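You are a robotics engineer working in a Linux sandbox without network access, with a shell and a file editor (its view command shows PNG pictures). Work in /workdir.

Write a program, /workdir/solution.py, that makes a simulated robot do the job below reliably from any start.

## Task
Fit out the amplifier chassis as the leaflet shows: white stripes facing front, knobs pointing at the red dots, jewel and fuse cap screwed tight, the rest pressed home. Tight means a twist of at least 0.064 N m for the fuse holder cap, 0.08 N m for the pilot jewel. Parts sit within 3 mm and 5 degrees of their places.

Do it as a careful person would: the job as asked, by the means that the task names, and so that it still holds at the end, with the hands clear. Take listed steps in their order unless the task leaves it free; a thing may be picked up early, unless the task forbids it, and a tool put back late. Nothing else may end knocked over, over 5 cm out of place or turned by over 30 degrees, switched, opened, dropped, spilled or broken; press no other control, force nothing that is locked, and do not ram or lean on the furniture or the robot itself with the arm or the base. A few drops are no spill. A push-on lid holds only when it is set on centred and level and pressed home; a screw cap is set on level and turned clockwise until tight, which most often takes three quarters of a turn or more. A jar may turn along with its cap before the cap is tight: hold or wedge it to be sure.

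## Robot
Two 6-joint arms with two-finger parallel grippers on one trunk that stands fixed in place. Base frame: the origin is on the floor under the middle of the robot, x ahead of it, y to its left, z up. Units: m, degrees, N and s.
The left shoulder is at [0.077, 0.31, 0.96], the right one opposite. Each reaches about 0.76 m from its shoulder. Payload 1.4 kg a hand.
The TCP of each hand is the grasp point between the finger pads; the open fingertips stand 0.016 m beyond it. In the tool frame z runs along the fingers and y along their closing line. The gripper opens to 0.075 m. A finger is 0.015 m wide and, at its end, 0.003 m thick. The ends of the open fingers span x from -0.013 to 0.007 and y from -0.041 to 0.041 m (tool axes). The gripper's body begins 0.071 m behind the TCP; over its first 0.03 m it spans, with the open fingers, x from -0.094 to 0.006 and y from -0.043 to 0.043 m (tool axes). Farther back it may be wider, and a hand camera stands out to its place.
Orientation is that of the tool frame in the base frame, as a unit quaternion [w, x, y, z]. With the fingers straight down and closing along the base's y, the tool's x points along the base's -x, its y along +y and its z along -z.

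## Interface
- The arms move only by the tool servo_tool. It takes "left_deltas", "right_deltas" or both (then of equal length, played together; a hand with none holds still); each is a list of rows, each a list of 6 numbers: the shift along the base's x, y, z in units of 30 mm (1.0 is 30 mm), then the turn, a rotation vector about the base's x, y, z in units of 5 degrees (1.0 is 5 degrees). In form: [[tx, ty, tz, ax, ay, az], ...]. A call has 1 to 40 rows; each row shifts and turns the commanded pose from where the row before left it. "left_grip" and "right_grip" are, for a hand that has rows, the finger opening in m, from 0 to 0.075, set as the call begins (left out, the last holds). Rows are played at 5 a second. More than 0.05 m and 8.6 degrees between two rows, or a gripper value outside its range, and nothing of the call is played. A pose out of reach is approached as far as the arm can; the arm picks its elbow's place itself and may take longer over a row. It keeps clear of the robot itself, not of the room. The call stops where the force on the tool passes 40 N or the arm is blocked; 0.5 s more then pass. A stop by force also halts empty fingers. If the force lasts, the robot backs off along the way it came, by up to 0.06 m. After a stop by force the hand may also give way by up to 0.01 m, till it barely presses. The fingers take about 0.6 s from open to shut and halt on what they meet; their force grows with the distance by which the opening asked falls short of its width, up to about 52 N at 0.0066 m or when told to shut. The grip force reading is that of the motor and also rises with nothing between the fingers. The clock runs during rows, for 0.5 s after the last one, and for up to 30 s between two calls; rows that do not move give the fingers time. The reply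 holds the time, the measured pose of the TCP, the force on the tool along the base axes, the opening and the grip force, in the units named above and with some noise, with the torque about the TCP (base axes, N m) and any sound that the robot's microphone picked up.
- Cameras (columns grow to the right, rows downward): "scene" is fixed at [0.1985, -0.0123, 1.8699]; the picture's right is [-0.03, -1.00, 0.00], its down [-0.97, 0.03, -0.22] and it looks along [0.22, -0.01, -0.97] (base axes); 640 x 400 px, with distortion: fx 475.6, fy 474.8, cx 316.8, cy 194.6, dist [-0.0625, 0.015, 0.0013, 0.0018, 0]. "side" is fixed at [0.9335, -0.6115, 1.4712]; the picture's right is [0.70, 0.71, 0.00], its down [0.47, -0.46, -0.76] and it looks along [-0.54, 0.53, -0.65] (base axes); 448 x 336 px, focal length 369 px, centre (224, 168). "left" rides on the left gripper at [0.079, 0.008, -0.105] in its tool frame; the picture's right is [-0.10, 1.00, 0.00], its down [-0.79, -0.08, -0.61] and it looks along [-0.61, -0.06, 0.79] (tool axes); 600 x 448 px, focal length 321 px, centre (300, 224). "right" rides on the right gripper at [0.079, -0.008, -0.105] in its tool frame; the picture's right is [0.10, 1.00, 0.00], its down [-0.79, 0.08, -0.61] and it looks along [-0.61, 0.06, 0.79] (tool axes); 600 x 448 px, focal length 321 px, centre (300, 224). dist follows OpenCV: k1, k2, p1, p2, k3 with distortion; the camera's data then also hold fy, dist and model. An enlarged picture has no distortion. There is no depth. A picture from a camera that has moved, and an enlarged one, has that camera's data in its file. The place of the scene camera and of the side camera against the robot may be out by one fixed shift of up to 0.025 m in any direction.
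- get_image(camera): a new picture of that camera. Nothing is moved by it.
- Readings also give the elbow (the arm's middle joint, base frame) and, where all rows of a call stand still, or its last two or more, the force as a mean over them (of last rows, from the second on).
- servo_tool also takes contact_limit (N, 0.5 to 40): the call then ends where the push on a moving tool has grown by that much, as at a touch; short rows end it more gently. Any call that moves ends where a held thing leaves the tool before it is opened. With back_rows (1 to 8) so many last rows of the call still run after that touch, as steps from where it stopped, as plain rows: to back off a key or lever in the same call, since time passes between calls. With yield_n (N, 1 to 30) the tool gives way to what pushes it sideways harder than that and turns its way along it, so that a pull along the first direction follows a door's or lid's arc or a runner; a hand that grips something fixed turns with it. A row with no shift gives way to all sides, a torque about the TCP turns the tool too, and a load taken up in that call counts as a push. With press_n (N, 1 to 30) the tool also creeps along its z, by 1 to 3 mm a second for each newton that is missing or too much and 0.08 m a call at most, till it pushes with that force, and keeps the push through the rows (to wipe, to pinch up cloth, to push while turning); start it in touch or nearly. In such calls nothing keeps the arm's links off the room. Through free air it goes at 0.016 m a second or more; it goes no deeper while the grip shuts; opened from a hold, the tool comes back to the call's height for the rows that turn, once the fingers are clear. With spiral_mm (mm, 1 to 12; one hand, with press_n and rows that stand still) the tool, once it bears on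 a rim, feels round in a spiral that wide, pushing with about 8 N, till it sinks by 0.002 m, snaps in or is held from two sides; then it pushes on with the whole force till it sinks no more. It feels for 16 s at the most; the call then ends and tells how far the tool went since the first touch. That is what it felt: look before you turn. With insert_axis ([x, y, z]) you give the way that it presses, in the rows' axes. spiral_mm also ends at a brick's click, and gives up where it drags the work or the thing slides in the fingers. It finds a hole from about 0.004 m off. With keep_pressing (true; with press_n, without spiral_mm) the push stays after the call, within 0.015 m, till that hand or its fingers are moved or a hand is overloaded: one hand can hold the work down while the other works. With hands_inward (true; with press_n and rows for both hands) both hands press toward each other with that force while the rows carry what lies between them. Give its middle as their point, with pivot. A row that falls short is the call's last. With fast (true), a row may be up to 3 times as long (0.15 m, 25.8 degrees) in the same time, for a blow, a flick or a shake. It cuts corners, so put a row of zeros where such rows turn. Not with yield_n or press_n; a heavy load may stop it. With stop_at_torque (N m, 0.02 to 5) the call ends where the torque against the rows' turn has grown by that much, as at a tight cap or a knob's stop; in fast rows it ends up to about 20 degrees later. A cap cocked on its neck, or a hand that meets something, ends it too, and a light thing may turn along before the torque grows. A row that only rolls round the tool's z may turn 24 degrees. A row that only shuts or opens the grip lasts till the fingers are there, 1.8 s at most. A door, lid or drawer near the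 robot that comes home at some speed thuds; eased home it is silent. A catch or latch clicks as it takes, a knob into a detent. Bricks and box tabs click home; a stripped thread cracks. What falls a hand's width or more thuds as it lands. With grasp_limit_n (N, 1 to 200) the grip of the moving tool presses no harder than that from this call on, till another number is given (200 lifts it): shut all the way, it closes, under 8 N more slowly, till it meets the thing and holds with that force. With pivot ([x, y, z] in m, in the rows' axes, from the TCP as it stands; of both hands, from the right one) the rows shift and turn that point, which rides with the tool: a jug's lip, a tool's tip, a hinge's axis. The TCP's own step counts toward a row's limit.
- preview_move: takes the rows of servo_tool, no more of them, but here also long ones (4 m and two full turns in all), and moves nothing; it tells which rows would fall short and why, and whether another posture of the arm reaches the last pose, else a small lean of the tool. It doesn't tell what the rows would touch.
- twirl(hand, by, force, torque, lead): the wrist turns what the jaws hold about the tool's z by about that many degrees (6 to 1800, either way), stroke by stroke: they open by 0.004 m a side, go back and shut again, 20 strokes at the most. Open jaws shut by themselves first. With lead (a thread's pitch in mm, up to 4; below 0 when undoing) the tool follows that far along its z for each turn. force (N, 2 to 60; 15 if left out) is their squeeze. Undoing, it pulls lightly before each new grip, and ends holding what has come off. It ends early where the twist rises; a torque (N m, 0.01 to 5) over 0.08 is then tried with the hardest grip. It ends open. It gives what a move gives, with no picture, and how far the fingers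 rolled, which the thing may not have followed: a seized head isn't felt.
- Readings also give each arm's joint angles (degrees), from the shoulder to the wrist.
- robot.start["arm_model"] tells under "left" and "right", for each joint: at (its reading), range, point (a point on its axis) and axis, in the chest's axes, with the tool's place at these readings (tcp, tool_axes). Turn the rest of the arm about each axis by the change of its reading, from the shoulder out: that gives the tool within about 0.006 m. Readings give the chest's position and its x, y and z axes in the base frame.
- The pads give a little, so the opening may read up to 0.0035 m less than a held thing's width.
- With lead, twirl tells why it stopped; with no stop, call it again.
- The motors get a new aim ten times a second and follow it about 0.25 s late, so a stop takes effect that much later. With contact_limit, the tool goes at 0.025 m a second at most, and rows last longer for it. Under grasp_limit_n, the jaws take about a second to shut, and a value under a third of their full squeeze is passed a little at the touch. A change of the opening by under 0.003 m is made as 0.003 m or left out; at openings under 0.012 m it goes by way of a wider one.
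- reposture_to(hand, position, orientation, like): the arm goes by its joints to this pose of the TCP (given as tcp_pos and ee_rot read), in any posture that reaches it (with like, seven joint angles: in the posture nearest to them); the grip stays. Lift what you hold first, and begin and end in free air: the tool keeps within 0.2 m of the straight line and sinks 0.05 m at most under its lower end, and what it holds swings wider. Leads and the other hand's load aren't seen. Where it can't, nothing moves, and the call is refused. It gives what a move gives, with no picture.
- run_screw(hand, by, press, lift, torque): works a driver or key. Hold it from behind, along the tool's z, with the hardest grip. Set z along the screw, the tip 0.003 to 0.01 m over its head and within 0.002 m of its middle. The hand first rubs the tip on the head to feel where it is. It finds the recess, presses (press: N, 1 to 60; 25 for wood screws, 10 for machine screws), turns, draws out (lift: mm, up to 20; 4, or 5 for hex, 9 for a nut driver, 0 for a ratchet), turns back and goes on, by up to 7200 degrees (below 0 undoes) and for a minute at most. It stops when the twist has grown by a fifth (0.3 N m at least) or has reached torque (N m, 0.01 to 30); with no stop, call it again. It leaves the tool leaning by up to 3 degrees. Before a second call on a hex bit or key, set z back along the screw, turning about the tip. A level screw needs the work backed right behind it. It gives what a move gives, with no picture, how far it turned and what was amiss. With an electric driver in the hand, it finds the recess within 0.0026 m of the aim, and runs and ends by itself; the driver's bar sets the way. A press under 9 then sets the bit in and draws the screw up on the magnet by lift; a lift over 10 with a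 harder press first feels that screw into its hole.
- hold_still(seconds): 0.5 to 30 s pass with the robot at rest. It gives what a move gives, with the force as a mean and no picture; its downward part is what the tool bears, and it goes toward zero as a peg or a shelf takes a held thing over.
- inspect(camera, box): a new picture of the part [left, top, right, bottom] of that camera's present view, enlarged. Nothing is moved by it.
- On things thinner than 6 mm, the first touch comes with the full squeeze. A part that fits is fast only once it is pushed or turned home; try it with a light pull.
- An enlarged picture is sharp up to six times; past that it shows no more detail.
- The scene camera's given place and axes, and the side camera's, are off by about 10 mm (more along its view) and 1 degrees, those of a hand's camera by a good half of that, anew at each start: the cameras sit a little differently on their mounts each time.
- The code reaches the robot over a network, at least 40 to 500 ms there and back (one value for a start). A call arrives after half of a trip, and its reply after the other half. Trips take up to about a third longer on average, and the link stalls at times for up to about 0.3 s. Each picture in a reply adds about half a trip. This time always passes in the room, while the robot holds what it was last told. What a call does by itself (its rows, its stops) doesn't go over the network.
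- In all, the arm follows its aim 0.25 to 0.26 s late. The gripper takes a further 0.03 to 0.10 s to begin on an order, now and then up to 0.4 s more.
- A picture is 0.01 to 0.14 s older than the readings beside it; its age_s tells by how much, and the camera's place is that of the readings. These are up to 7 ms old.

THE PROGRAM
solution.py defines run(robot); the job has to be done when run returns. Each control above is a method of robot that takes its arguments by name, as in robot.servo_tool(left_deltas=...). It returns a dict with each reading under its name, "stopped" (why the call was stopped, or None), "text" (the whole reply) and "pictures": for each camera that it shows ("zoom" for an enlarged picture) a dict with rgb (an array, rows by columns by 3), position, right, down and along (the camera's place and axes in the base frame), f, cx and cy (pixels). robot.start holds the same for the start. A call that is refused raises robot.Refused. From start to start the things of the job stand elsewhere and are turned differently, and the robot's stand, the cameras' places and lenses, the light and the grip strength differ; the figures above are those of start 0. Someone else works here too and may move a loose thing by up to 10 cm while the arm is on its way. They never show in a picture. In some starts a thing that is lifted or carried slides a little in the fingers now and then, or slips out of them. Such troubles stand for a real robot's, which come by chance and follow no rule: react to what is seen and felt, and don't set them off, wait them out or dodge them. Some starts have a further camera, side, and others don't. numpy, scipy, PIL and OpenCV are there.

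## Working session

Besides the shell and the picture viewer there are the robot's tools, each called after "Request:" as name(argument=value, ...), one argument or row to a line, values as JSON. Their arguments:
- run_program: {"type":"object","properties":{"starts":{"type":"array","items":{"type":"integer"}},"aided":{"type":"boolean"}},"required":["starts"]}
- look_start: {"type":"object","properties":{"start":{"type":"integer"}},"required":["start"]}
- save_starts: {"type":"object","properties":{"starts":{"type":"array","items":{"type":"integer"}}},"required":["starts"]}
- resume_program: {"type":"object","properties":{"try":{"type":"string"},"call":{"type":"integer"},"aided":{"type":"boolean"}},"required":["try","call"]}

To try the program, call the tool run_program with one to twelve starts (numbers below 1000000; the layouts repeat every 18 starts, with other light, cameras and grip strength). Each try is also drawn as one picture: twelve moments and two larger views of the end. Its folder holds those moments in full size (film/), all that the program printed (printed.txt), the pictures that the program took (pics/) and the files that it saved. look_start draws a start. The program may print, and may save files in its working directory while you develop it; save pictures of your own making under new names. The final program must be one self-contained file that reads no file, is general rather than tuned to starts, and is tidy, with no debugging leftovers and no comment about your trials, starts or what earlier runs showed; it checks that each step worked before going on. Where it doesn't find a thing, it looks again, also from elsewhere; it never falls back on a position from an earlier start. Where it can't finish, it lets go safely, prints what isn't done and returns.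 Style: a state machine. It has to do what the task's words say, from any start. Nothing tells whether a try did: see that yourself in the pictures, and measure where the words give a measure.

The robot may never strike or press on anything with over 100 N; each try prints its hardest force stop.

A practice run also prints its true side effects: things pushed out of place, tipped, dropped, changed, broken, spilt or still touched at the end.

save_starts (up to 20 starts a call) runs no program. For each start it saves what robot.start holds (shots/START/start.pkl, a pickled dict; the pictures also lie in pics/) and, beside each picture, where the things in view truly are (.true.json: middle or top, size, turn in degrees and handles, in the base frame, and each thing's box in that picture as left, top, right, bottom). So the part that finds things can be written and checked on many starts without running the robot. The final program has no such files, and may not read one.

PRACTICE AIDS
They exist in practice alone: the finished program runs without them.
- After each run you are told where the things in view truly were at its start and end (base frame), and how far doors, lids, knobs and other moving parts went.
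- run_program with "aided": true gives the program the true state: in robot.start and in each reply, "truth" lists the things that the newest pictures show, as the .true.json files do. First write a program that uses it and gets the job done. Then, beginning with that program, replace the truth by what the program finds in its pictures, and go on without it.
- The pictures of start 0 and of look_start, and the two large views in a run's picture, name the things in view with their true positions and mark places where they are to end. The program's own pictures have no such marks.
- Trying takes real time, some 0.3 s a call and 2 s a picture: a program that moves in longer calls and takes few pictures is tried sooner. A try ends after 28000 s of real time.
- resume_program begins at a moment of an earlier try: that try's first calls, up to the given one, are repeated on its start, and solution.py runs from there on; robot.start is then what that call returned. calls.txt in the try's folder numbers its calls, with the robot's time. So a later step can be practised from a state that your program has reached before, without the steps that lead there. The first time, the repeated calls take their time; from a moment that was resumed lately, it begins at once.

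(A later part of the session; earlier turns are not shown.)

```bash
cd /workdir; cat src/70_job.py
```

```text
# ---------------------------------------------------------------------------------------------
# The job
# ---------------------------------------------------------------------------------------------

TOLERANCE = 2.8 * DEG
THREAD = 1120 * DEG  # a little more than it takes; the rest is lost as the part slips in the fingers
PATIENCE = 80


class Job:
    """The state machine: each state is a method that does one step, checks it and returns the next state."""

    def __init__(self, robot):
        self.robot, self.lettering, self.bench = robot, Lettering(), Bench()
        self.scene, self.arms = FixedCamera(robot, "scene"), [Arm(robot, side) for side in SIDES]
        self.grasps = {kind: Grasps.of(kind) for kind in COUNTS}
        self.calibrated = False
        self.plan = None  # how the next part is to be held, where it is to go, and whether that is its socket
        self.hold = None  # set while fingers are at a part
        self.unseen = None  # places that are yet to be searched for a lost part

    @property
    def socket(self):
        """The socket that is next in the leaflet."""
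        return next((socket for socket in self.bench.sockets if not socket.done), None)

    def run(self):
        state, socket, steps = self.calibrate, None, 0
        while self.socket and steps < PATIENCE:
            steps, socket = steps + 1 if self.socket is socket else 0, self.socket
            trace(f"== {state.__name__} {socket.kind.name} #{self.robot.n} t={self.robot.t:.0f}")  #DEV
            try:
                state = state()
            except (Trouble, self.robot.Refused) as trouble:  #DEV
                trace(f"!! {type(trouble).__name__} {trouble} #{self.robot.n}")  #DEV
                state, steps = self.recover, steps + 3  #DEV
            except (Trouble, self.robot.Refused):
                state, steps = self.recover, steps + 3
        self.finish()

    # Moving and looking

    def other(self, arm):
        return self.arms[1 - self.arms.index(arm)]

    def obstacles(self, arm):
        return self.bench.solids() + self.other(arm).solids()

    def park(self, arm):
        if not arm.parked:
            arm.move(arm.rest, self.obstacles(arm))
            arm.regain()

    def reach(self, arm, tool, opening):
        """Brings the fingers to a little way before a pose."""
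        self.park(self.other(arm))
        arm.move(arm.model.motor_angles(tool @ shift(z=-STANDOFF)), self.obstacles(arm), opening=opening)

    def vantage(self, arms, points, toward, distances=(.2, .36)):
        """Takes one of these arms to where its camera sees the points, if possible from the direction `toward`."""
        target, solids, options = points.mean(0), self.bench.solids(), []
        for arm in arms:
            q, eyes = arm.outlooks(target, distances, self.obstacles(arm), count=12000)
            costs = length(unit(eyes - target) - toward) ** 2 + .08 * np.abs(q - arm.q).max(1)
            balls = self.other(arm).balls(self.other(arm).q)
            for index in np.argsort(costs)[:60]:
                options.append((costs[index] + 1.5 * hidden(points, eyes[index], solids, balls).mean(), arm, q[index]))
        for _, arm, q in sorted(options, key=lambda option: option[0])[:20:4]:
            route = arm.route(q, self.obstacles(arm))
            if route:
                arm.follow(route)
                return arm
        raise Trouble("no place to look from")

    def take_bearings(self, arm):
        """Corrects an arm's model by the lettering, as far as its camera sees that."""
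        view = arm.camera.shoot(self.lettering.points)
        before = arm.tool  #DEV
        arm.sight(view, self.lettering.refine(view, (.005, .02), False))
        trace(f"  bearings {arm.side} {len(arm.model.sightings)}", (gap(before, arm.tool) / np.repeat([MM, DEG], 3)).round(1))  #DEV

    def picture(self, camera, view):
        balls = [carry_balls(arm.tool, np.vstack([finger_balls(arm.width), KNUCKLES])) if arm.camera is camera
                 else arm.balls(arm.q) for arm in self.arms]
        return Picture(view, camera.white, np.vstack(balls))

    def close_up(self, camera, kind, pose):
        return self.picture(camera, camera.shoot(np.vstack([solid.corners(.012) for solid in kind.solids(pose)])))

    def study(self, part, camera):
        """Fits a loose part anew with one more close picture; tells where that one alone has it, if anywhere."""
        kind, picture = part.kind, self.close_up(camera, part.kind, part.pose)
        part.pictures = part.pictures[-1:] + [picture]
        match = self.bench.refit(part, part.pictures)
        record("refit", kind, part.pose, match, part.pictures)  #DEV
        seen = fit(kind, match.pose, np.diag([1.5 * MM] * 3 + [1.5 * DEG] * 3), [picture], self.bench.solids(part), rounds=3)
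        record("seen", kind, match.pose, seen, [picture])  #DEV
        if plausible(seen):
            part.pose = match.pose
            return seen.pose
        if seen.share > .4:
            self.bench.doubt(part)
        return part.pose

    def study_held(self, *observers):
        """Corrects the hold by what the camera of that hand, and perhaps that of the other, shows of the part.

        If that agrees poorly, the part may have slid down between the fingers, and is sought lower too.
        """
        hold, kind, solids = self.hold, self.hold.part.kind, self.bench.solids(self.hold.part)
        hold.centre()
        spread = np.diag([3 * MM, .6 * MM, 3 * MM, 1.5 * DEG, 5 * DEG, 1.5 * DEG]) @ np.kron(np.eye(2), hold.arm.tool[:3, :3].T)
        if kind is KNOB:
            spread = np.vstack([spread, np.r_[0, 0, 0, 3 * DEG * hold.pose[:3, 2]]])
        options = []
        for slid in (0, HOVER / 2, HOVER):
            pictures = [self.close_up(arm.camera, kind, shift(z=-slid) @ hold.pose) for arm in (hold.arm, *observers)]
            match = fit(kind, shift(z=-slid) @ hold.pose, spread, pictures, solids, colour=30, rounds=5)
            record("held", kind, hold.pose, match, pictures, spread=spread, tool=hold.arm.tool, solids=solids)  #DEV
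            options.append((match.edges - .04 * bool(slid), match, pictures))
            if options[0][0] > .16 or self.socket.holds(hold.pose):
                break
        _, match, pictures = max(options, key=lambda option: option[0])
        if sharp(match):
            hold.tool = invert(match.pose) @ hold.arm.tool
            if kind is SHIELD and not self.socket.holds(match.pose) and wrong_way_round(match.pose, pictures, solids):
                hold.tool = invert(kind.flipped(match.pose)) @ hold.arm.tool
                raise Trouble("the shield is held upside down")

    def release(self):
        self.hold.let_go(self.bench.solids(self.hold.part))
        self.hold = None

    def grip_in_socket(self, angle, force=200):
        """Takes hold of the part in the socket to turn it by an angle; tells how much of that one stroke does."""
        part = self.socket.part
        hold, stroke = plan_stroke(self.arms, self.grasps[part.kind], part, angle, self.bench)
        trace(f"  stroke {stroke / DEG:.0f} of {angle / DEG:.0f} {hold.arm.side} slant {np.degrees(np.arccos(-hold.tool[2, 2])):.0f}", (hold.tool[:3, 3] / MM).round())  #DEV
        self.reach(hold.arm, part.pose @ hold.tool, hold.opening(part.pose, self.bench.solids(part)))
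        self.hold = hold
        hold.close_in(part.pose, force)
        return stroke

    def calibrate_arm(self, arm):
        """Looks at the lettering from postures that differ as much as they can."""
        middle, visited = np.array([-.03, 0, 0]), []
        while len(arm.model.sightings) < 9:
            if len(visited) > 15:
                raise Trouble("a hand's camera does not find the chassis")
            count = len(arm.model.sightings)
            solids = [LEAFLET.moved(shift(x=-.02)), Solid.box((-300, -700, -58), (250, 700, 65 if count else 90))]
            q, eyes = arm.outlooks(middle, (.18, .36) if count else (.27, .36), solids, (12 * DEG, 24 * DEG) if count else (5 * DEG, 12 * DEG))
            steepness = unit(eyes - middle)[:, 2]
            apart = np.array([length((q - other) * (1, 1, 1, 1, 1, .6)) for other in visited or [arm.rest]])
            if count:
                merits = np.minimum(apart.min(0), .05 + .3 * count) - .25 * apart[-1] - (steepness < .35)
            else:
                merits = np.minimum(apart.min(0), .4) + 2 * steepness - .2 * np.abs(q[:, 4:]).sum(1)
            visited.append(q[np.argmax(merits)])
            arm.move(visited[-1], solids)
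            before = arm.tool  #DEV
            view = arm.camera.shoot(self.lettering.points) if count else arm.camera.take(arm.camera.whole.centre, 1.05)
            found = self.lettering.refine(view, (.015, .05)) if count else None
            arm.sight(view, found or self.lettering.locate(view, .3, np.arange(-8, 9, 4) * DEG, [.92, 1, 1.08], (.03, .1)))
            trace(f"  cal {arm.side} {len(arm.model.sightings)}", (visited[-1] / DEG).round(), (gap(before, arm.tool) / np.repeat([MM, DEG], 3)).round(1))  #DEV
        arm.move(arm.rest, solids)

    # The states

    def calibrate(self):
        """Ties the scene camera and both arms to the chassis."""
        for arm in self.arms:
            arm.follow([arm.rest])
        if not self.scene.register(self.lettering):
            raise Trouble("the scene camera does not find the chassis")
        base = self.scene.robot_base()
        for arm in self.arms:
            arm.model = ArmModel(base @ arm.origin, arm.model.nominal_mount)
            self.calibrate_arm(arm)
            base[:3, 3] += (arm.model.base - arm.model.nominal_base)[:3, 3]
        self.calibrated = True
        return self.survey

    def survey(self):
        """Sees from above where the loose parts are now."""
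        for arm in sorted(self.arms, key=lambda arm: not arm.route(arm.rest, self.obstacles(arm))):
            self.park(arm)
        view = self.scene.map(TRAY, (-.3, -.62), (.16, .62), 1000)
        drift = self.lettering.drift(view)
        if drift is not None:
            self.scene.pose, view = invert(drift) @ self.scene.pose, view.at(invert(drift) @ view.pose)
            for known in (self.bench, *(arm.model for arm in self.arms)):
                known.reframe(invert(drift))
        picture = self.picture(self.scene, view)
        self.bench.find_trays(picture)
        self.bench.update(picture)
        self.bench.find_clutter(picture)
        return self.inspect if self.socket.part else self.choose

    def choose(self):
        """Plans how to bring a part to the socket."""
        kind = self.socket.kind
        for part in self.bench.loose(kind):
            if part.pose is not None and not part.pictures:
                self.study(part, self.scene)
        parts = [part for part in self.bench.loose(kind) if part.pose is not None]
        if not parts or any(part.handled for part in self.bench.lost(kind)):
            return self.look_around
        self.unseen = None
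        for part in parts:
            if self.socket.holds(part.pose):
                self.socket.take(part, part.pose)
                return self.inspect
        self.plan = plan_carry(self.arms, self.grasps[kind], parts, self.socket, self.bench)
        return self.pick if self.plan else self.drag

    def look_around(self):
        """Seeks a lost part with a hand's camera, first in the places that the scene camera does not see."""
        if self.unseen is None or not len(self.unseen):
            first, self.unseen, self.bench.ghosts = self.unseen is None, self.bench.places(), []
            view = self.scene.outline()
            blind = hidden(self.unseen, view.eye, self.bench.solids()) | ~view.shows(self.scene.raw_pixels(self.unseen), 8)
            self.unseen = self.unseen[blind] if first and blind.any() else self.unseen
        near = length(self.unseen[:, None] - self.unseen) < .09
        near = near[np.argmax(near.sum(1))]
        points, self.unseen = self.unseen[near], self.unseen[~near]
        for arm in self.arms:
            self.park(arm)
        arm = self.vantage(self.arms, points, UP, (.25, .42))
        picture = self.picture(arm.camera, arm.camera.take(arm.camera.whole.centre, 1.05))
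        view = picture.view
        self.unseen = self.unseen[~view.shows(view.project(self.unseen), 40) | (length(self.unseen - view.eye) > .45)
                                  | hidden(self.unseen, view.eye, self.bench.solids(), picture.balls)]
        for part in self.bench.lost(self.socket.kind):
            match = self.bench.search(part, picture)
            record("search", part.kind, None, match, [picture])  #DEV
            if match:
                part.moved(match.pose)
                self.study(part, arm.camera)
        return self.choose

    def drag(self):
        """Pulls a part that the fingers can't get round out into the open, if a closer look shows no other way."""
        kind = self.socket.kind
        part = next(part for part in self.bench.loose(kind) if part.pose is not None)
        if len(part.pictures) < 2:
            self.study(part, self.vantage(self.arms, kind.middle(part.pose)[None] + UP * 1.2 * kind.radius, UP).camera)
            return self.choose
        plan = plan_drag(self.arms, self.grasps[kind], part, self.bench)
        if not plan:
            self.bench.doubt(part)
            return self.survey
        arm, tool, pull = plan
        self.reach(arm, tool, 0)
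        try:
            slack = arm.approach(tool, tool[:3, 2], (.036, .023, .011, 0))
            arm.settle(tool)
            arm.glide(shift(*pull) @ tool, .03, slack)
        finally:
            part.moved(None)
            arm.glide(arm.tool @ shift(z=-STANDOFF))
        return self.survey

    def pick(self):
        """Takes the part up, if a look from the hand shows it to be where the plan has it."""
        hold, _, direct = self.plan
        arm, part, planned = hold.arm, hold.part, hold.part.pose
        opening = hold.opening(planned, self.bench.solids(part))
        self.reach(arm, planned @ hold.tool, opening)
        pose = self.study(part, arm.camera)
        if pose is None:
            return self.survey
        change = gap(planned @ hold.tool, part.pose @ hold.tool)
        if length(change[:3]) > 5 * MM or length(change[3:]) > 7 * DEG:
            return self.choose
        self.hold = hold
        part.moved(part.pose)
        hold.close_in(pose)
        x, _, z = (invert(pose @ hold.tool) @ arm.tool)[:3, 3]
        hold.tool = hold.tool @ shift(x, 0, z)
        part.taken_from, part.pose, part.failures = part.pose, None, []
        if not hold.lift(LIFT):
            part.moved(part.taken_from)
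            raise Trouble("the part stayed behind")
        return self.seat if direct else self.put_down

    def put_down(self):
        """Sets the part down, to take it anew."""
        hold, target = self.hold, self.plan[1]
        rim = lowered(hold.part.kind, target, self.bench.floors)
        hold.arm.move(hold.angles(shift(z=LIFT) @ target), self.obstacles(hold.arm), hold.load)
        hold.part.moved(target)
        if rim[2, 3] > target[2, 3] + 3 * MM:
            hold.feel(rim, OFFSETS[0])
            hold.sink(target)
        else:
            hold.arm.approach(target @ hold.tool, -UP, (.02, .011, .004, 0, -.002))
        self.release()
        return self.survey

    def seat(self):
        """Puts the part into its socket, under the eye of the other hand."""
        hold, socket, seat = self.hold, self.socket, self.plan[1]
        arm, hover = hold.arm, shift(z=socket.rim - socket.free + HOVER)
        arm.move(hold.angles(hover @ seat), self.obstacles(arm), hold.load)
        side = unit(arm.tool[:3, 1] * (1, 1, 0))
        side *= np.sign(side @ (self.other(arm).model.base - seat)[:3, 3])
        points = carry(hold.pose, [(0, 0, z) for z in np.linspace(0, socket.kind.length, 6)])
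        observer = self.vantage([self.other(arm)], points, unit(side + .45 * UP), (.22, .42))
        self.take_bearings(observer)
        for offsets in OFFSETS:
            self.study_held(observer)
            seat = plan_release(hold, socket, self.bench.solids())
            if seat is None:
                raise Trouble("the part can't go in as it is held")
            arm.move(hold.angles(hover @ seat), self.obstacles(arm), hold.load)
            hold.feel(shift(z=socket.rim - socket.free) @ seat, offsets)
            trace("  felt", (hold.pose[:3, 3] - seat[:3, 3] * (1, 1, 0)).round(4) / MM)  #DEV
            if hold.pose[2, 3] < socket.rim + MM and np.hypot(*(hold.pose - seat)[:2, 3]) < 5 * MM:
                hold.sink(seat)
            self.study_held(observer)
            if socket.holds(hold.pose):
                break
            if not hold.lift(socket.rim + HOVER - hold.pose[2, 3]):
                return self.leave
        else:
            raise Trouble("the part does not go in")
        socket.take(hold.part, hold.pose)
        aligned = socket.kind is not KNOB or abs(heading(hold.pose)) < 8 * DEG
        if socket.kind in (*STRIPES, *THREADED, FUSE) or hold.slant > 60 * DEG or not aligned:
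            self.release()
        return self.inspect if socket.kind in STRIPES else self.screw if socket.kind in THREADED else self.fasten

    def leave(self):
        """Lets go of a part that is stuck at the socket or has slipped out there, to see what became of it."""
        self.socket.take(self.hold.part, self.hold.pose)
        self.hold.part.failures.append(self.hold.arm.tool)
        self.release()
        return self.survey

    def inspect(self):
        """Looks from the front how the part sits in its socket."""
        socket, part, kind = self.socket, self.socket.part, self.socket.kind
        points = carry(socket.pose(socket.home), [(-kind.radius - MM, 0, z) for z in np.linspace(.012, min(kind.length, .035), 3)])
        arm = self.vantage(self.arms, points, unit(np.array([-1, 0, 2 if kind is KNOB else .7])))
        self.take_bearings(arm)
        picture, solids = self.close_up(arm.camera, kind, part.pose), self.bench.solids(part)
        spread = np.diag([.3 * MM, .3 * MM, 2.5 * MM, 1.5 * DEG, 1.5 * DEG, 8 * DEG if kind is KNOB else 0])
        spread[3:5, :3] = np.cross(spread[3:5, 3:], UP * kind.length / 2)  # it tilts about its foot
        match = fit(kind, part.pose, spread, [picture], solids, colour=30, rounds=5)
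        record("seated", kind, part.pose, match, [picture], solids=solids)  #DEV
        if len(part.failures) > (3 if sharp(match) and socket.holds(match.pose) else 0):
            socket.part, socket.fast, part.failures = None, False, []
            part.moved(match.pose if sharp(match) else None)
            return self.survey
        angle = heading(match.pose) if kind is KNOB else 0
        if kind in STRIPES:
            stripe = stripe_turn(kind, match.pose, picture, solids)
            angle = 140 * DEG if stripe is None else wrap(heading(match.pose) + stripe)
        trace(f"  angle {angle / DEG:.1f}")  #DEV
        part.pose = socket.pose((match.pose[2, 3] + socket.home) / 2) @ turn(2, angle)
        socket.fast &= match.pose[2, 3] < socket.home + (1.5 if kind in THREADED else 2.2) * MM
        socket.angle, last = angle, socket.angle
        if socket.fast and (abs(angle) < TOLERANCE or kind is not CAPACITOR or abs(angle - last) < .5 * DEG):
            return self.tick_off
        return self.screw if kind in THREADED else self.fasten

    def fasten(self):
        """Turns the part to face the right way or, if it was seen to need little of that, also presses it home."""
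        socket, part = self.socket, self.socket.part
        angle = -heading(part.pose) if socket.kind in KEYED else 0
        stroke = angle if self.hold else self.grip_in_socket(angle)
        self.hold.twist(stroke)
        if socket.kind is KNOB and abs(angle - stroke) < DEG:
            self.study_held()  # so thin a part may have rolled between the fingers
            part.pose = part.pose @ turn(2, heading(self.hold.pose) - heading(part.pose))
            angle = stroke = -heading(part.pose)
            trace(f"  knob off {angle / DEG:.1f}")  #DEV
            self.hold.twist(stroke)
        if socket.kind is FUSE:
            self.hold.press([12])
            socket.fast = True
        elif not socket.fast and abs(angle) < 8 * DEG and abs(angle - stroke) < DEG:
            socket.fast = self.hold.press() or self.hold.stays_put()
            if not socket.fast:
                part.failures.append(self.hold.arm.tool)
        self.release()
        return self.tick_off if socket.fast and socket.kind not in (*KEYED, FUSE) else self.inspect

    def screw(self):
        """Turns the part clockwise, stroke by stroke, down its whole thread and on till it stands the twist."""
        socket, pose = self.socket, self.socket.part.pose
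        stroke = self.grip_in_socket(-THREAD, SCREW_GRIP)
        hold, at, tries = self.hold, 0, 0
        while not socket.fast and tries < 4:
            if at or socket.screwed >= THREAD:
                hold.arm.grip(hold.opening(pose, self.bench.solids(hold.part)))
                hold.swing(pose, at, 0)
                hold.arm.grip(0, SCREW_GRIP)
            if not hold.gripping:
                raise Trouble("the fingers missed the part")
            if socket.screwed < THREAD:
                at = max(stroke, socket.screwed - THREAD - DEG)
                hold.swing(pose, 0, at, 2)
                socket.screwed -= at
            else:
                socket.fast, tries = hold.resists(pose, stroke), tries + 1
                at = stroke / 2 + wrap(heading(hold.pose) - heading(pose) - stroke / 2)
            trace(f"    screwed {socket.screwed / DEG:.0f} M", hold.arm.reply[hold.arm.side + "_wrist_torque"], (hold.pose[:3, 3] - pose[:3, 3]).round(4) / MM)  #DEV
        if not socket.fast:
            hold.part.failures.append(hold.arm.tool)
        self.release()
        return self.inspect

    def tick_off(self):
        self.socket.done, self.bench.ghosts = True, []
        return self.survey

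    def recover(self):
        """Gets the hands clear after a step has gone wrong; a part that is still held is put down."""
        hold = self.hold
        if not self.calibrated:
            return self.calibrate
        if hold and hold.part.pose is None:
            socket = self.socket
            x, y, z = socket.kind.middle(hold.pose) - UP * socket.kind.length / 2
            over = np.hypot(x - socket.x, y - socket.y) < .02
            if hold.loaded and (hold.lift(max(.025, over * (socket.rim + HOVER - z))) or not over):
                self.park(self.other(hold.arm))
                target = plan_release(hold, None, self.bench.solids())
                self.plan = hold, hold.part.taken_from if target is None else target, False
                return self.put_down
            if over:
                return self.leave
        if hold:
            self.release()
        for arm in self.arms:
            if not arm.route(arm.rest, self.obstacles(arm)):
                arm.glide(shift(z=.03) @ arm.tool)
        return self.survey

    def finish(self):
        """Leaves the hands empty and clear, and tells what is not done."""
        state = self.recover
        for _ in range(6):
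            try:
                state = state()
                if state not in (self.recover, self.put_down, self.leave):
                    for arm in self.arms:
                        self.park(arm)
                    break
            except (Trouble, self.robot.Refused):
                state = self.recover
        if self.hold:
            with suppress(Trouble, self.robot.Refused):
                self.hold.arm.play([np.r_[-.01 * UP, 0, 0, 0]] * 40, contact_limit=8)
            with suppress(Trouble, self.robot.Refused):
                self.release()
        undone = [socket.kind.name for socket in self.bench.sockets if not socket.done or abs(socket.angle) > 5 * DEG]
        print("Not done: " + ", ".join(undone) if undone else "The chassis is fitted out.")


def run(robot):
    Job(robot).run()
```

```bash
cd /workdir; cat src/55_bench.py; sed -n 95,313p src/50_robot.py
```

```text
# ---------------------------------------------------------------------------------------------
# The bench: where everything is
# ---------------------------------------------------------------------------------------------

# Where a part's foot is when it stands in a hole of the left or the right tray, in that tray's frame.
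TRAY_HOLES = {
    RECTIFIER: [(0, x, y, 5) for x in (94, 14) for y in (-45, 45)],
    POWER: [(0, x, y, 5) for x in (94, 14) for y in (-45, 45)],
    CAPACITOR: [(0, x, y, 6) for x in (94, 14) for y in (-45, 45)],
    PREAMP: [(0, -75.5, y, 10) for y in (-60, 0, 60)],
    FUSE: [(1, -25.4, 60, 5)],
    BULB: [(1, -25.4, -20, 7)],
}
COUNTS = {CAPACITOR: 1, RECTIFIER: 1, POWER: 2, SHIELD: 3, JEWEL: 1, KNOB: 3, PREAMP: 3, CAP: 1, BULB: 1, FUSE: 1}


@dataclass(eq=False)
class Part:
    """One part, with the close pictures that show it where it is and the tool poses that failed to take it.

    It has no pose while it is carried or lost.
    """
    kind: Kind
    pose: np.ndarray = None
    taken_from: np.ndarray = None
    pictures: list = field(default_factory=list)
    failures: list = field(default_factory=list)

    @property
    def handled(self):
        return self.taken_from is not None

    def moved(self, pose):
        self.pose, self.pictures = pose, []


@dataclass(eq=False)
class Socket:
    """Where a part goes, and how high its foot is as it meets the rim, when it may be let go and when it is home.

    It is `fast` once the part has snapped in or has been screwed tight, and `done` once that has been checked.
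    `screwed` is how far the part has been screwed in, and `angle` how far it was last seen turned from its place.
    """
    kind: Kind
    x: float
    y: float
    rim: float
    free: float
    home: float
    part: Part = None
    fast: bool = False
    done: bool = False
    screwed: float = 0.0
    angle: float = 0.0

    def pose(self, height):
        return shift(self.x, self.y, height)

    def holds(self, pose):
        """Whether a part at that pose is in the socket."""
        return upright(pose) and pose[2, 3] < (self.rim + self.free) / 2 and np.hypot(*pose[:2, 3] - (self.x, self.y)) < 3 * MM

    def take(self, part, pose):
        self.part, self.screwed, part.failures = part, 0.0, []
        part.moved(self.pose(self.home + MM) @ turn(2, heading(pose)))


def leaflet():
    """The sockets in the order of the leaflet."""
    steps = [(RECTIFIER, OCTAL_SOCKETS[:1], 12.5, 2, 1), (POWER, OCTAL_SOCKETS[1:3], 12.5, 2, 1),
             (PREAMP, NOVAL_SOCKETS, 9, 3, 2), (SHIELD, NOVAL_SOCKETS, 56, 3, 1),
             (BULB, [PILOT], 10, 2, 1), (FUSE, [FUSE_HOLDER], 10, -4, -12), (CAPACITOR, OCTAL_SOCKETS[3:], 12.5, 2, 1),
             (JEWEL, [PILOT], 10, 7, 4), (CAP, [FUSE_HOLDER], 10, 7, 4), (KNOB, SHAFTS, 13.5, 4, 3)]
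    return [Socket(kind, *MM * np.array([*place, *heights])) for kind, places, *heights in steps for place in places]


def plausible(match):
    """Whether a match is good enough to tell that a part is there."""
    return match.share > .3 and match.edges > .08 and match.edges + .3 * match.colours > .2


def sharp(match):
    """Whether a match is good enough to place a part that is known to be there."""
    return match.share > .15 and match.edges > .11


class Bench:
    def __init__(self):
        self.trays = [shift(-.097, .305 * side, TABLE) for side in SIDES.values()]
        self.parts = [Part(kind) for kind, count in COUNTS.items() for _ in range(count)]
        self.sockets = leaflet()
        self.clutter = []
        self.ghosts = []  # kinds and poses of parts that a closer look did not bear out
        self.first = None  # the first picture from above
        self.changed = None  # where the latest one differs from that, or shows nothing

    def loose(self, kind=None):
        """The parts, or those of one kind, that are in no socket."""
        seated = [socket.part for socket in self.sockets]
        return [part for part in self.parts if part not in seated and kind in (None, part.kind)]

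    def lost(self, kind=None):
        """Those of them that have no pose; first the ones that have been in a hand."""
        return sorted((part for part in self.loose(kind) if part.pose is None), key=lambda part: not part.handled)

    @property
    def floors(self):
        return [Solid.box((-137.5, -92.5, 0), (137.5, 92.5, 16), tray) for tray in self.trays] + [PLATE]

    def part_solids(self, but=None):
        parts = [part for part in self.parts if part is not but and part.pose is not None]
        return [solid for part in parts for solid in part.kind.solids(part.pose)]

    def solids(self, but=None):
        """Everything but one part."""
        return CHASSIS + self.floors[:2] + self.clutter + self.part_solids(but)

    def reframe(self, motion):
        """Takes what is not on the chassis over into another frame."""
        self.trays, self.ghosts = [motion @ tray for tray in self.trays], []
        for part in self.loose():
            part.moved(None if part.pose is None else motion @ part.pose)

    def find_trays(self, picture):
        for index, tray in enumerate(self.trays):
            for reach in (1, 10):
                spread = reach * np.diag([.005, .005, 0, 0, 0, .015])[[0, 1, 5]]
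                match = fit(TRAY_KIND, tray, spread, [picture], CHASSIS, colour=30, rounds=6)
                if match.edges > .22:
                    self.trays[index] = match.pose
                    break

    def bare(self, picture):
        """A mask of where the picture shows the table, the trays or the top plate, if not a part still sought."""
        view = picture.view
        mask = np.zeros(picture.shown.shape, np.float32)
        view.paint(mask, TABLE_TOP.top(), 1)
        for floor in self.floors:
            view.paint(mask, floor.corners(1.5 * MM), 0)
            view.paint(mask, floor.top(), 1)
        labels = [Solid.box((-137, -52, 16), (-118, 52, 16), tray) for tray in self.trays]
        sheets = [LEAFLET.moved(shift(y=y)) for y in (-.035, .035)]
        for solid in FITTINGS + sheets + labels + self.part_solids():
            view.paint(mask, solid.corners(MM), 0)
        for *centre, radius in picture.balls:
            if view.depth(centre) > .05:
                cv2.circle(mask, view.project(centre).astype(int), int(1.2 * radius * view.focal / view.depth(centre)), 0, -1)
        return mask * picture.shown

    def find_clutter(self, picture):
        """Notes whatever else lies on the table, such as the plugs of the test leads, as low boxes."""
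        mask = ((picture.ground < .2) & (self.bare(picture) > 0)).astype(np.uint8)
        for floor in self.floors:
            picture.view.paint(mask, floor.corners(8 * MM), 0)
        mask = cv2.morphologyEx(mask, cv2.MORPH_OPEN, np.ones((9, 9), np.uint8))
        self.clutter = []
        for outline in cv2.findContours(mask, cv2.RETR_EXTERNAL, cv2.CHAIN_APPROX_SIMPLE)[0]:
            points = picture.view.on_level(outline[:, 0], TABLE + 5 * MM)[:, :2]
            middle, size, angle = cv2.minAreaRect(points.astype(np.float32))
            if min(size) < .02:
                self.clutter.append(Solid(shift(*middle, TABLE) @ turn(2, angle * DEG), np.r_[np.array(size) / 2, 9 * MM]))

    def search(self, part, picture, mask=1, hints=()):
        """The best match for a part whose pose is not known: in the picture, where a mask is set, or at a hinted pose."""
        kind, solids, mask = part.kind, self.solids(), self.bare(picture) * mask
        guesses = (guess for guess in candidates(kind, picture, mask, self.floors) if self.possible(part, guess))
        options = [fit_resting(kind, guess, [picture], solids, self.floors) for guess in (*hints, *islice(guesses, 5))]
        holes = [self.trays[tray] @ shift(*MM * np.array(place)) for tray, *place in TRAY_HOLES.get(kind, ())]
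        for hole in holes:
            match = judge(kind, hole, [picture], solids, blur=MM)
            if match.share > .3 and match.colours > -.1:
                match = fit(kind, hole, freedom(kind, hole, .5 * MM, 0), [picture], solids, rounds=2)
                if plausible(match):
                    match.score += .03
                    options = [other for other in options if length(other.pose[:2, 3] - hole[:2, 3]) > .015] + [match]
        self.options = options  #DEV
        options = [match for match in options if plausible(match) and self.possible(part, match.pose)]
        return max(options, key=lambda match: match.score, default=None)

    def possible(self, part, pose):
        """Whether a part has room to rest at a pose, and what has been seen so far leaves it open that it does."""
        kind, middle = part.kind, part.kind.middle(pose)
        core = carry_balls(pose, kind.balls * (1, 1, 1, .3))
        if .6 < abs(pose[2, 2]) < .99 or clearance(core, FITTINGS + self.part_solids()) <= 0:
            return False
        if any(other is kind and upright(ghost) == upright(pose) and length(kind.middle(ghost) - middle) < kind.radius
               for other, ghost in self.ghosts):
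            return False
        if not part.handled or length(kind.middle(part.taken_from) - middle) < kind.length / 2:
            return True
        first, middle = self.first, middle[None]
        return not first.read(1 - self.changed, middle[None]).any() or hidden(middle, first.view.eye, self.solids(), first.balls).any()

    def update(self, picture):
        """Forgets the loose parts that the picture does not show where they were, and seeks all that are lost."""
        self.first = self.first or picture
        changes = cv2.GaussianBlur(picture.colours - self.first.colours, (0, 0), 1.5) * (1, 2, 2)
        self.changed = cv2.dilate(np.uint8((length(changes) > .17) | (picture.shown == 0)), np.ones((15, 15), np.uint8))
        hints = {part: [part.pose] for part in self.loose() if part.pose is not None}
        for part in hints:
            match = judge(part.kind, part.pose, [picture], self.solids(part), blur=MM)
            if match.share > .5 and not plausible(match):
                trace(f"  gone {part.kind.name} e{match.edges:.2f} c{match.colours:.2f} s{match.share:.2f}")  #DEV
                part.moved(None)
        for part in self.lost():
            match = self.search(part, picture, self.changed, hints.get(part, ())) if part in hints or part.handled else None
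            match = match or self.search(part, picture)
            part.moved(match and match.pose)
            record("search", part.kind, None, match, [picture])  #DEV

    def doubt(self, part):
        """Takes it that a part is not where it seemed to be."""
        self.ghosts.append((part.kind, part.pose))
        part.moved(None)

    def refit(self, part, pictures):
        """The match of a loose part near its pose, be it in a hole, on a socket or resting on a floor."""
        kind, pose, solids = part.kind, part.pose, self.solids(part)
        if upright(pose) and abs(lowered(kind, pose, self.floors)[2, 3] - pose[2, 3]) > 3 * MM:
            return fit(kind, pose, freedom(kind, pose, 1.5 * MM, 0), pictures, solids)
        return fit_resting(kind, pose, pictures, solids, self.floors)

    def places(self):
        """A grid of points where a loose part could lie."""
        points = np.stack(np.meshgrid(np.arange(-.26, .16, .02), np.arange(-.56, .57, .02), 0), -1).reshape(-1, 3)
        points[:, 2] = level(points, self.floors) + .012
        points = points[(points[:, 0] < .125) | (np.abs(points[:, 1]) > .2)]
        return points[clearance(np.c_[points, np.zeros(len(points))][:, None], FITTINGS) > 5 * MM]


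        """The robot's level base frame, as far as this camera's given place tells it."""
        level = turn(2, heading(self.pose @ invert(self.whole.pose)))
        return shift(*self.pose[:3, 3] - carry(level, self.whole.eye)) @ level


class HandCamera(Camera):
    def __init__(self, robot, arm):
        super().__init__(robot, arm.side)
        self.arm = arm

    def place(self, read=None):
        if read is not None:
            self.arm.track(read @ invert(self.arm.model.nominal_mount))
        return self.arm.tool @ self.arm.model.mount


class Arm:
    """One arm with its gripper and its camera, moved and read in true poses."""
    ROW = np.array([.03] * 3 + [5 * DEG] * 3)

    def __init__(self, robot, side):
        self.robot, self.side = robot, side
        self.origin = shift(.06, .3 * SIDES[side], .96)
        self.rest = np.array([80 * SIDES[side], -5, 75, 60, 0, 0]) * DEG
        self.camera = HandCamera(robot, self)
        self.q, self.lag, self.snaps = None, np.zeros(6), 0
        self.read(robot.start)
        self.aim, self.opening = self.reading, self.width
        self.model = ArmModel(ROUGH_BASE @ self.origin, invert(self.aim) @ self.camera.whole.pose)

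    def read(self, reply):
        w, *axis = reply[self.side + "_ee_rot"]
        angle = 2 * np.arctan2(np.linalg.norm(axis), w)
        self.reply, self.width = reply, reply[self.side + "_grip_width"]
        self.snaps += any("heard" in line and "snap" in line for line in reply["text"].splitlines())
        self.track(frame(rotation(unit(np.array(axis)) * angle), reply[self.side + "_tcp_pos"]))

    def track(self, reading):
        q = inverse(invert(self.origin) @ reading)
        if self.q is not None:
            self.lag = np.clip(self.lag + q - self.q, -ArmModel.BACKLASH, ArmModel.BACKLASH)
        self.q, self.reading = q, reading

    @property
    def tool(self):
        return self.model.tool(self.q, self.lag)

    @property
    def aimed(self):
        return inverse(invert(self.origin) @ self.aim)

    @property
    def parked(self):
        return np.abs(self.q - self.rest).max() < 5 * DEG

    @property
    def beam(self):
        return BEAM.moved(self.model.base @ invert(self.origin))

    def play(self, steps, grip=None, **options):
        """Plays steps of the aim, given in the robot's axes; the robot takes shifts in tenths of a millimetre."""
        steps = np.array(steps)
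        steps[:, :3] = np.diff(steps[:, :3].cumsum(0).round(4), axis=0, prepend=0)
        if grip is not None:
            self.opening = options[self.side + "_grip"] = float(np.clip(grip, 0, .075))
        for first in range(0, len(steps), 40):
            rows = steps[first:first + 40]
            self.read(self.robot.servo_tool(**{self.side + "_deltas": (rows / self.ROW).tolist()}, **options))
            for row in rows:
                self.aim = advance(self.aim, row)
            if self.reply["stopped"]:
                reason = self.reply["stopped"]
                self.regain()
                raise Stopped(reason)

    def regain(self):
        """Sets the aim to where the arm is; a stop, or many rows, leave it at an unknown place nearby."""
        self.aim, reply = self.reading, self.reply
        try:
            self.read(self.robot.reposture_to(hand=self.side, position=reply[self.side + "_tcp_pos"],
                                              orientation=reply[self.side + "_ee_rot"], like=reply[self.side + "_joint angles"]))
        except self.robot.Refused as refusal:  #DEV
            trace("refused", refusal)  #DEV
        except self.robot.Refused:
            pass

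    def steps_through(self, angles, stretch=1):
        """Steps of the aim through these motor angles."""
        aims = [self.aim, *(self.origin @ forward(np.asarray(angles)))]
        steps = []
        for before, after in zip(aims, aims[1:]):
            step = gap(before, after)
            count = int(max(length(step[:3]) / .048, length(step[3:]) / (8.4 * DEG)) / stretch) + 1
            steps += [step / count] * count
        return steps

    def follow(self, waypoints, **options):
        """Moves through motor angles along straight lines between them, easing in and out."""
        angles = np.array([self.q, *waypoints])
        fine = np.concatenate([np.linspace(a, b, 12, endpoint=False) for a, b in zip(angles, angles[1:])] + [angles[-1:]])
        tools = forward(fine)
        lengths = [max(length(step[:3]) / .044, length(step[3:]) / (7.8 * DEG), 1e-6) for step in map(gap, tools, tools[1:])]
        along = np.r_[0, np.cumsum(lengths)]
        speeds = np.ones(int(along[-1]) + 2)
        speeds[[0, -1]] = .5
        stations = np.cumsum(speeds) / speeds.sum() * along[-1]
        self.play(self.steps_through(np.stack([np.interp(stations, along, joint) for joint in fine.T], -1)), **options)

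    def glide(self, tool, speed=.06, slack=0.0):
        """Moves along a straight line to a true pose."""
        start = self.tool
        whole = gap(start, tool)
        count = int(max(length(whole[:3]), .25 * length(whole[3:])) / (.2 * speed)) + 1
        tools = advance(start, np.linspace(0, whole, count + 1)[1:])
        self.play(self.steps_through(self.model.motor_angles(tools) + slack))

    def approach(self, tool, way, distances):
        """Closes in on a true pose along `way`; tells by how much the joints trail their aim in doing so."""
        slack = np.zeros(6)
        for index, distance in enumerate(distances):
            station = shift(*-way * distance) @ tool
            aim = self.model.motor_angles(station) + slack
            self.play(self.steps_through([(self.aimed + aim) / 2, aim]))
            trace(f"    approach {distance / MM:.0f} off", (gap(station, self.tool) / np.repeat([MM, DEG], 3)).round(1))  #DEV
            if index and length(gap(self.tool, station)[:3]) > 8 * MM:
                raise Trouble("something is in the hand's way")
            slack += (self.aimed - self.q + self.lag - slack) * (.7 if index else 1)
        return slack

    def settle(self, tool, tolerance=MM, tries=2):
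        """Shifts the aim till the tool rests at a true pose; tells how far it is still off; its height counts less."""
        def miss():
            return length(gap(self.tool, tool)[:3] * (1, 1, .5))

        for _ in range(tries):
            if miss() > tolerance:
                change = self.model.motor_angles(tool) - self.model.motor_angles(self.tool)
                self.play(self.steps_through([self.aimed + .8 * change]))
        return miss()

    def give(self, q, force, point):
        """How far the aim has to lie beyond the motor angles q for the hand to press with forces at a point."""
        axes, lever = self.model.base[:3, :3], point - self.model.tool(q)[:3, 3]
        return np.concatenate([force @ axes, np.cross(lever, force) @ axes], -1) @ jacobian(q) / STIFFNESS

    def shove(self, q, force, point):
        """Presses down briefly, leaning the push only as far as the soft joints need to bear it."""
        lean = np.stack(np.meshgrid(*[np.linspace(-.5, .5, 21)] * 2), -1).reshape(-1, 2)
        give = self.give(q, force * np.c_[lean, -np.ones(len(lean))], point)
        strain = np.maximum((np.abs(give) / MOST_GIVE).max(1), 1) - np.minimum(joint_room(q + give), 0) / (10 * DEG)
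        best = np.argmin(strain + 4 * (lean ** 2).sum(1))
        trace(f"  shove {force} lean {lean[best]} give {(give[best] / DEG).round(1)} room {joint_room(q + give[best]) / DEG:.0f}")  #DEV
        self.play(self.steps_through(q + np.outer((.2, .4, .4, 1, 1, .4, .03), give[best]), 3), fast=True)

    def grip(self, opening, force=200):
        self.play([np.zeros(6)] * (1 if opening else 2), opening, grasp_limit_n=force)

    def balls(self, q, load=None, opening=None):
        """Balls that fill the fingers, the rest of the hand, what it holds and the arm at these motor angles."""
        hand = np.vstack([finger_balls(self.width if opening is None else opening), BODY, np.zeros((0, 4)) if load is None else load])
        return np.concatenate([carry_balls(self.model.tool(q), hand), arm_balls(self.model.base, q)], -2)

    def solids(self):
        """The room that the other arm has to leave this one."""
        balls = [] if self.parked else self.balls(self.q)
        return [Solid.cylinder(shift(*centre), radius + .015, -radius - .015, radius + .015)
                for *centre, radius in balls if radius != 19 * MM and (radius > .01 or radius < 2 * MM)]

    def route(self, goal, solids, load=None, opening=None):
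        """Waypoints to motor angles that keep off the solids, the more so the farther from both ends; or None."""
        ends, solids = self.balls(np.array([self.q, goal]), load, opening), [*solids, self.beam]
        tight = clearance(ends, solids)

        def clear(start, end):
            balls = self.balls(np.linspace(start, end, 2 + int(np.abs(end - start).max() / (1.5 * DEG))), load, opening)
            away = length(balls[:, None, 0, :3] - ends[:, 0, :3])
            return (clearance(balls, solids) >= np.minimum((tight + .15 * away).min(1) - 1.5 * MM, .018)).all()

        def travel(vias):
            return np.abs(np.diff([self.q, *vias, goal], axis=0) * (1, 1, 1, .7, .7, .4)).sum()

        if joint_room(goal) < -2 * DEG:
            return None
        rises = np.outer((0, 4, 8, 13, 19, 26, 35), (0, -1, 0, .6, 0, 0))
        swerves = np.random.default_rng(0).normal((0, -15, 10, 5, 0, 0), (8, 10, 15, 15, 12, 8), (40, 6))
        for detours in (rises[:1], rises, np.vstack([rises, swerves])):
            firsts, lasts = ([via for via in np.clip(end + detours * DEG, JOINT_LOW + DEG, JOINT_HIGH - DEG) if clear(end, via)]
                             for end in (self.q, goal))
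            pairs = sorted(((first, last) for first in firsts for last in lasts), key=travel)
            for first, last in pairs[:50] + pairs[50::8]:
                if clear(first, last):
                    return [first, last, goal]
        return None

    def move(self, goal, solids, load=None, opening=None):
        route = self.route(goal, solids, load, opening)
        if not route:
            raise Trouble("no clear way for the arm")
        self.follow(route, grip=opening)

    def outlooks(self, target, distances, solids, aside=(12 * DEG, 24 * DEG), count=8000):
        """Motor angles at which the camera has the target beside the fingers, and where the camera is then."""
        low, high = (-np.pi, 0, -np.pi, aside[0], distances[0]), (np.pi, 70 * DEG, np.pi, aside[1], distances[1])
        yaw, pitch, roll, tilt, distance = np.random.default_rng(0).uniform(low, high, (count, 5)).T
        axes = turn(2, yaw) @ turn(1, np.pi - pitch) @ turn(2, roll)
        cameras = axes @ self.model.mount @ turn(0, tilt)
        eyes = target - cameras[:, :3, 2] * distance[:, None]
        q = self.model.motor_angles(shift(*(eyes - cameras[:, :3, 3]).T) @ axes)
        able = (joint_room(q) > 8 * DEG) & (np.abs(q[:, 4]) < 62 * DEG) & (np.abs(q[:, 5]) < 95 * DEG)
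        able[able] = clearance(self.balls(q[able]), [*solids, self.beam], .04) > .03
        return q[able], eyes[able]

    def sight(self, view, found):
        """Corrects the arm's model by a pose of its camera that the lettering has given."""
        if found:
            self.model.learn(self.q, self.lag, *found[:2])
            self.camera.balance(view.at(found[0]))
```

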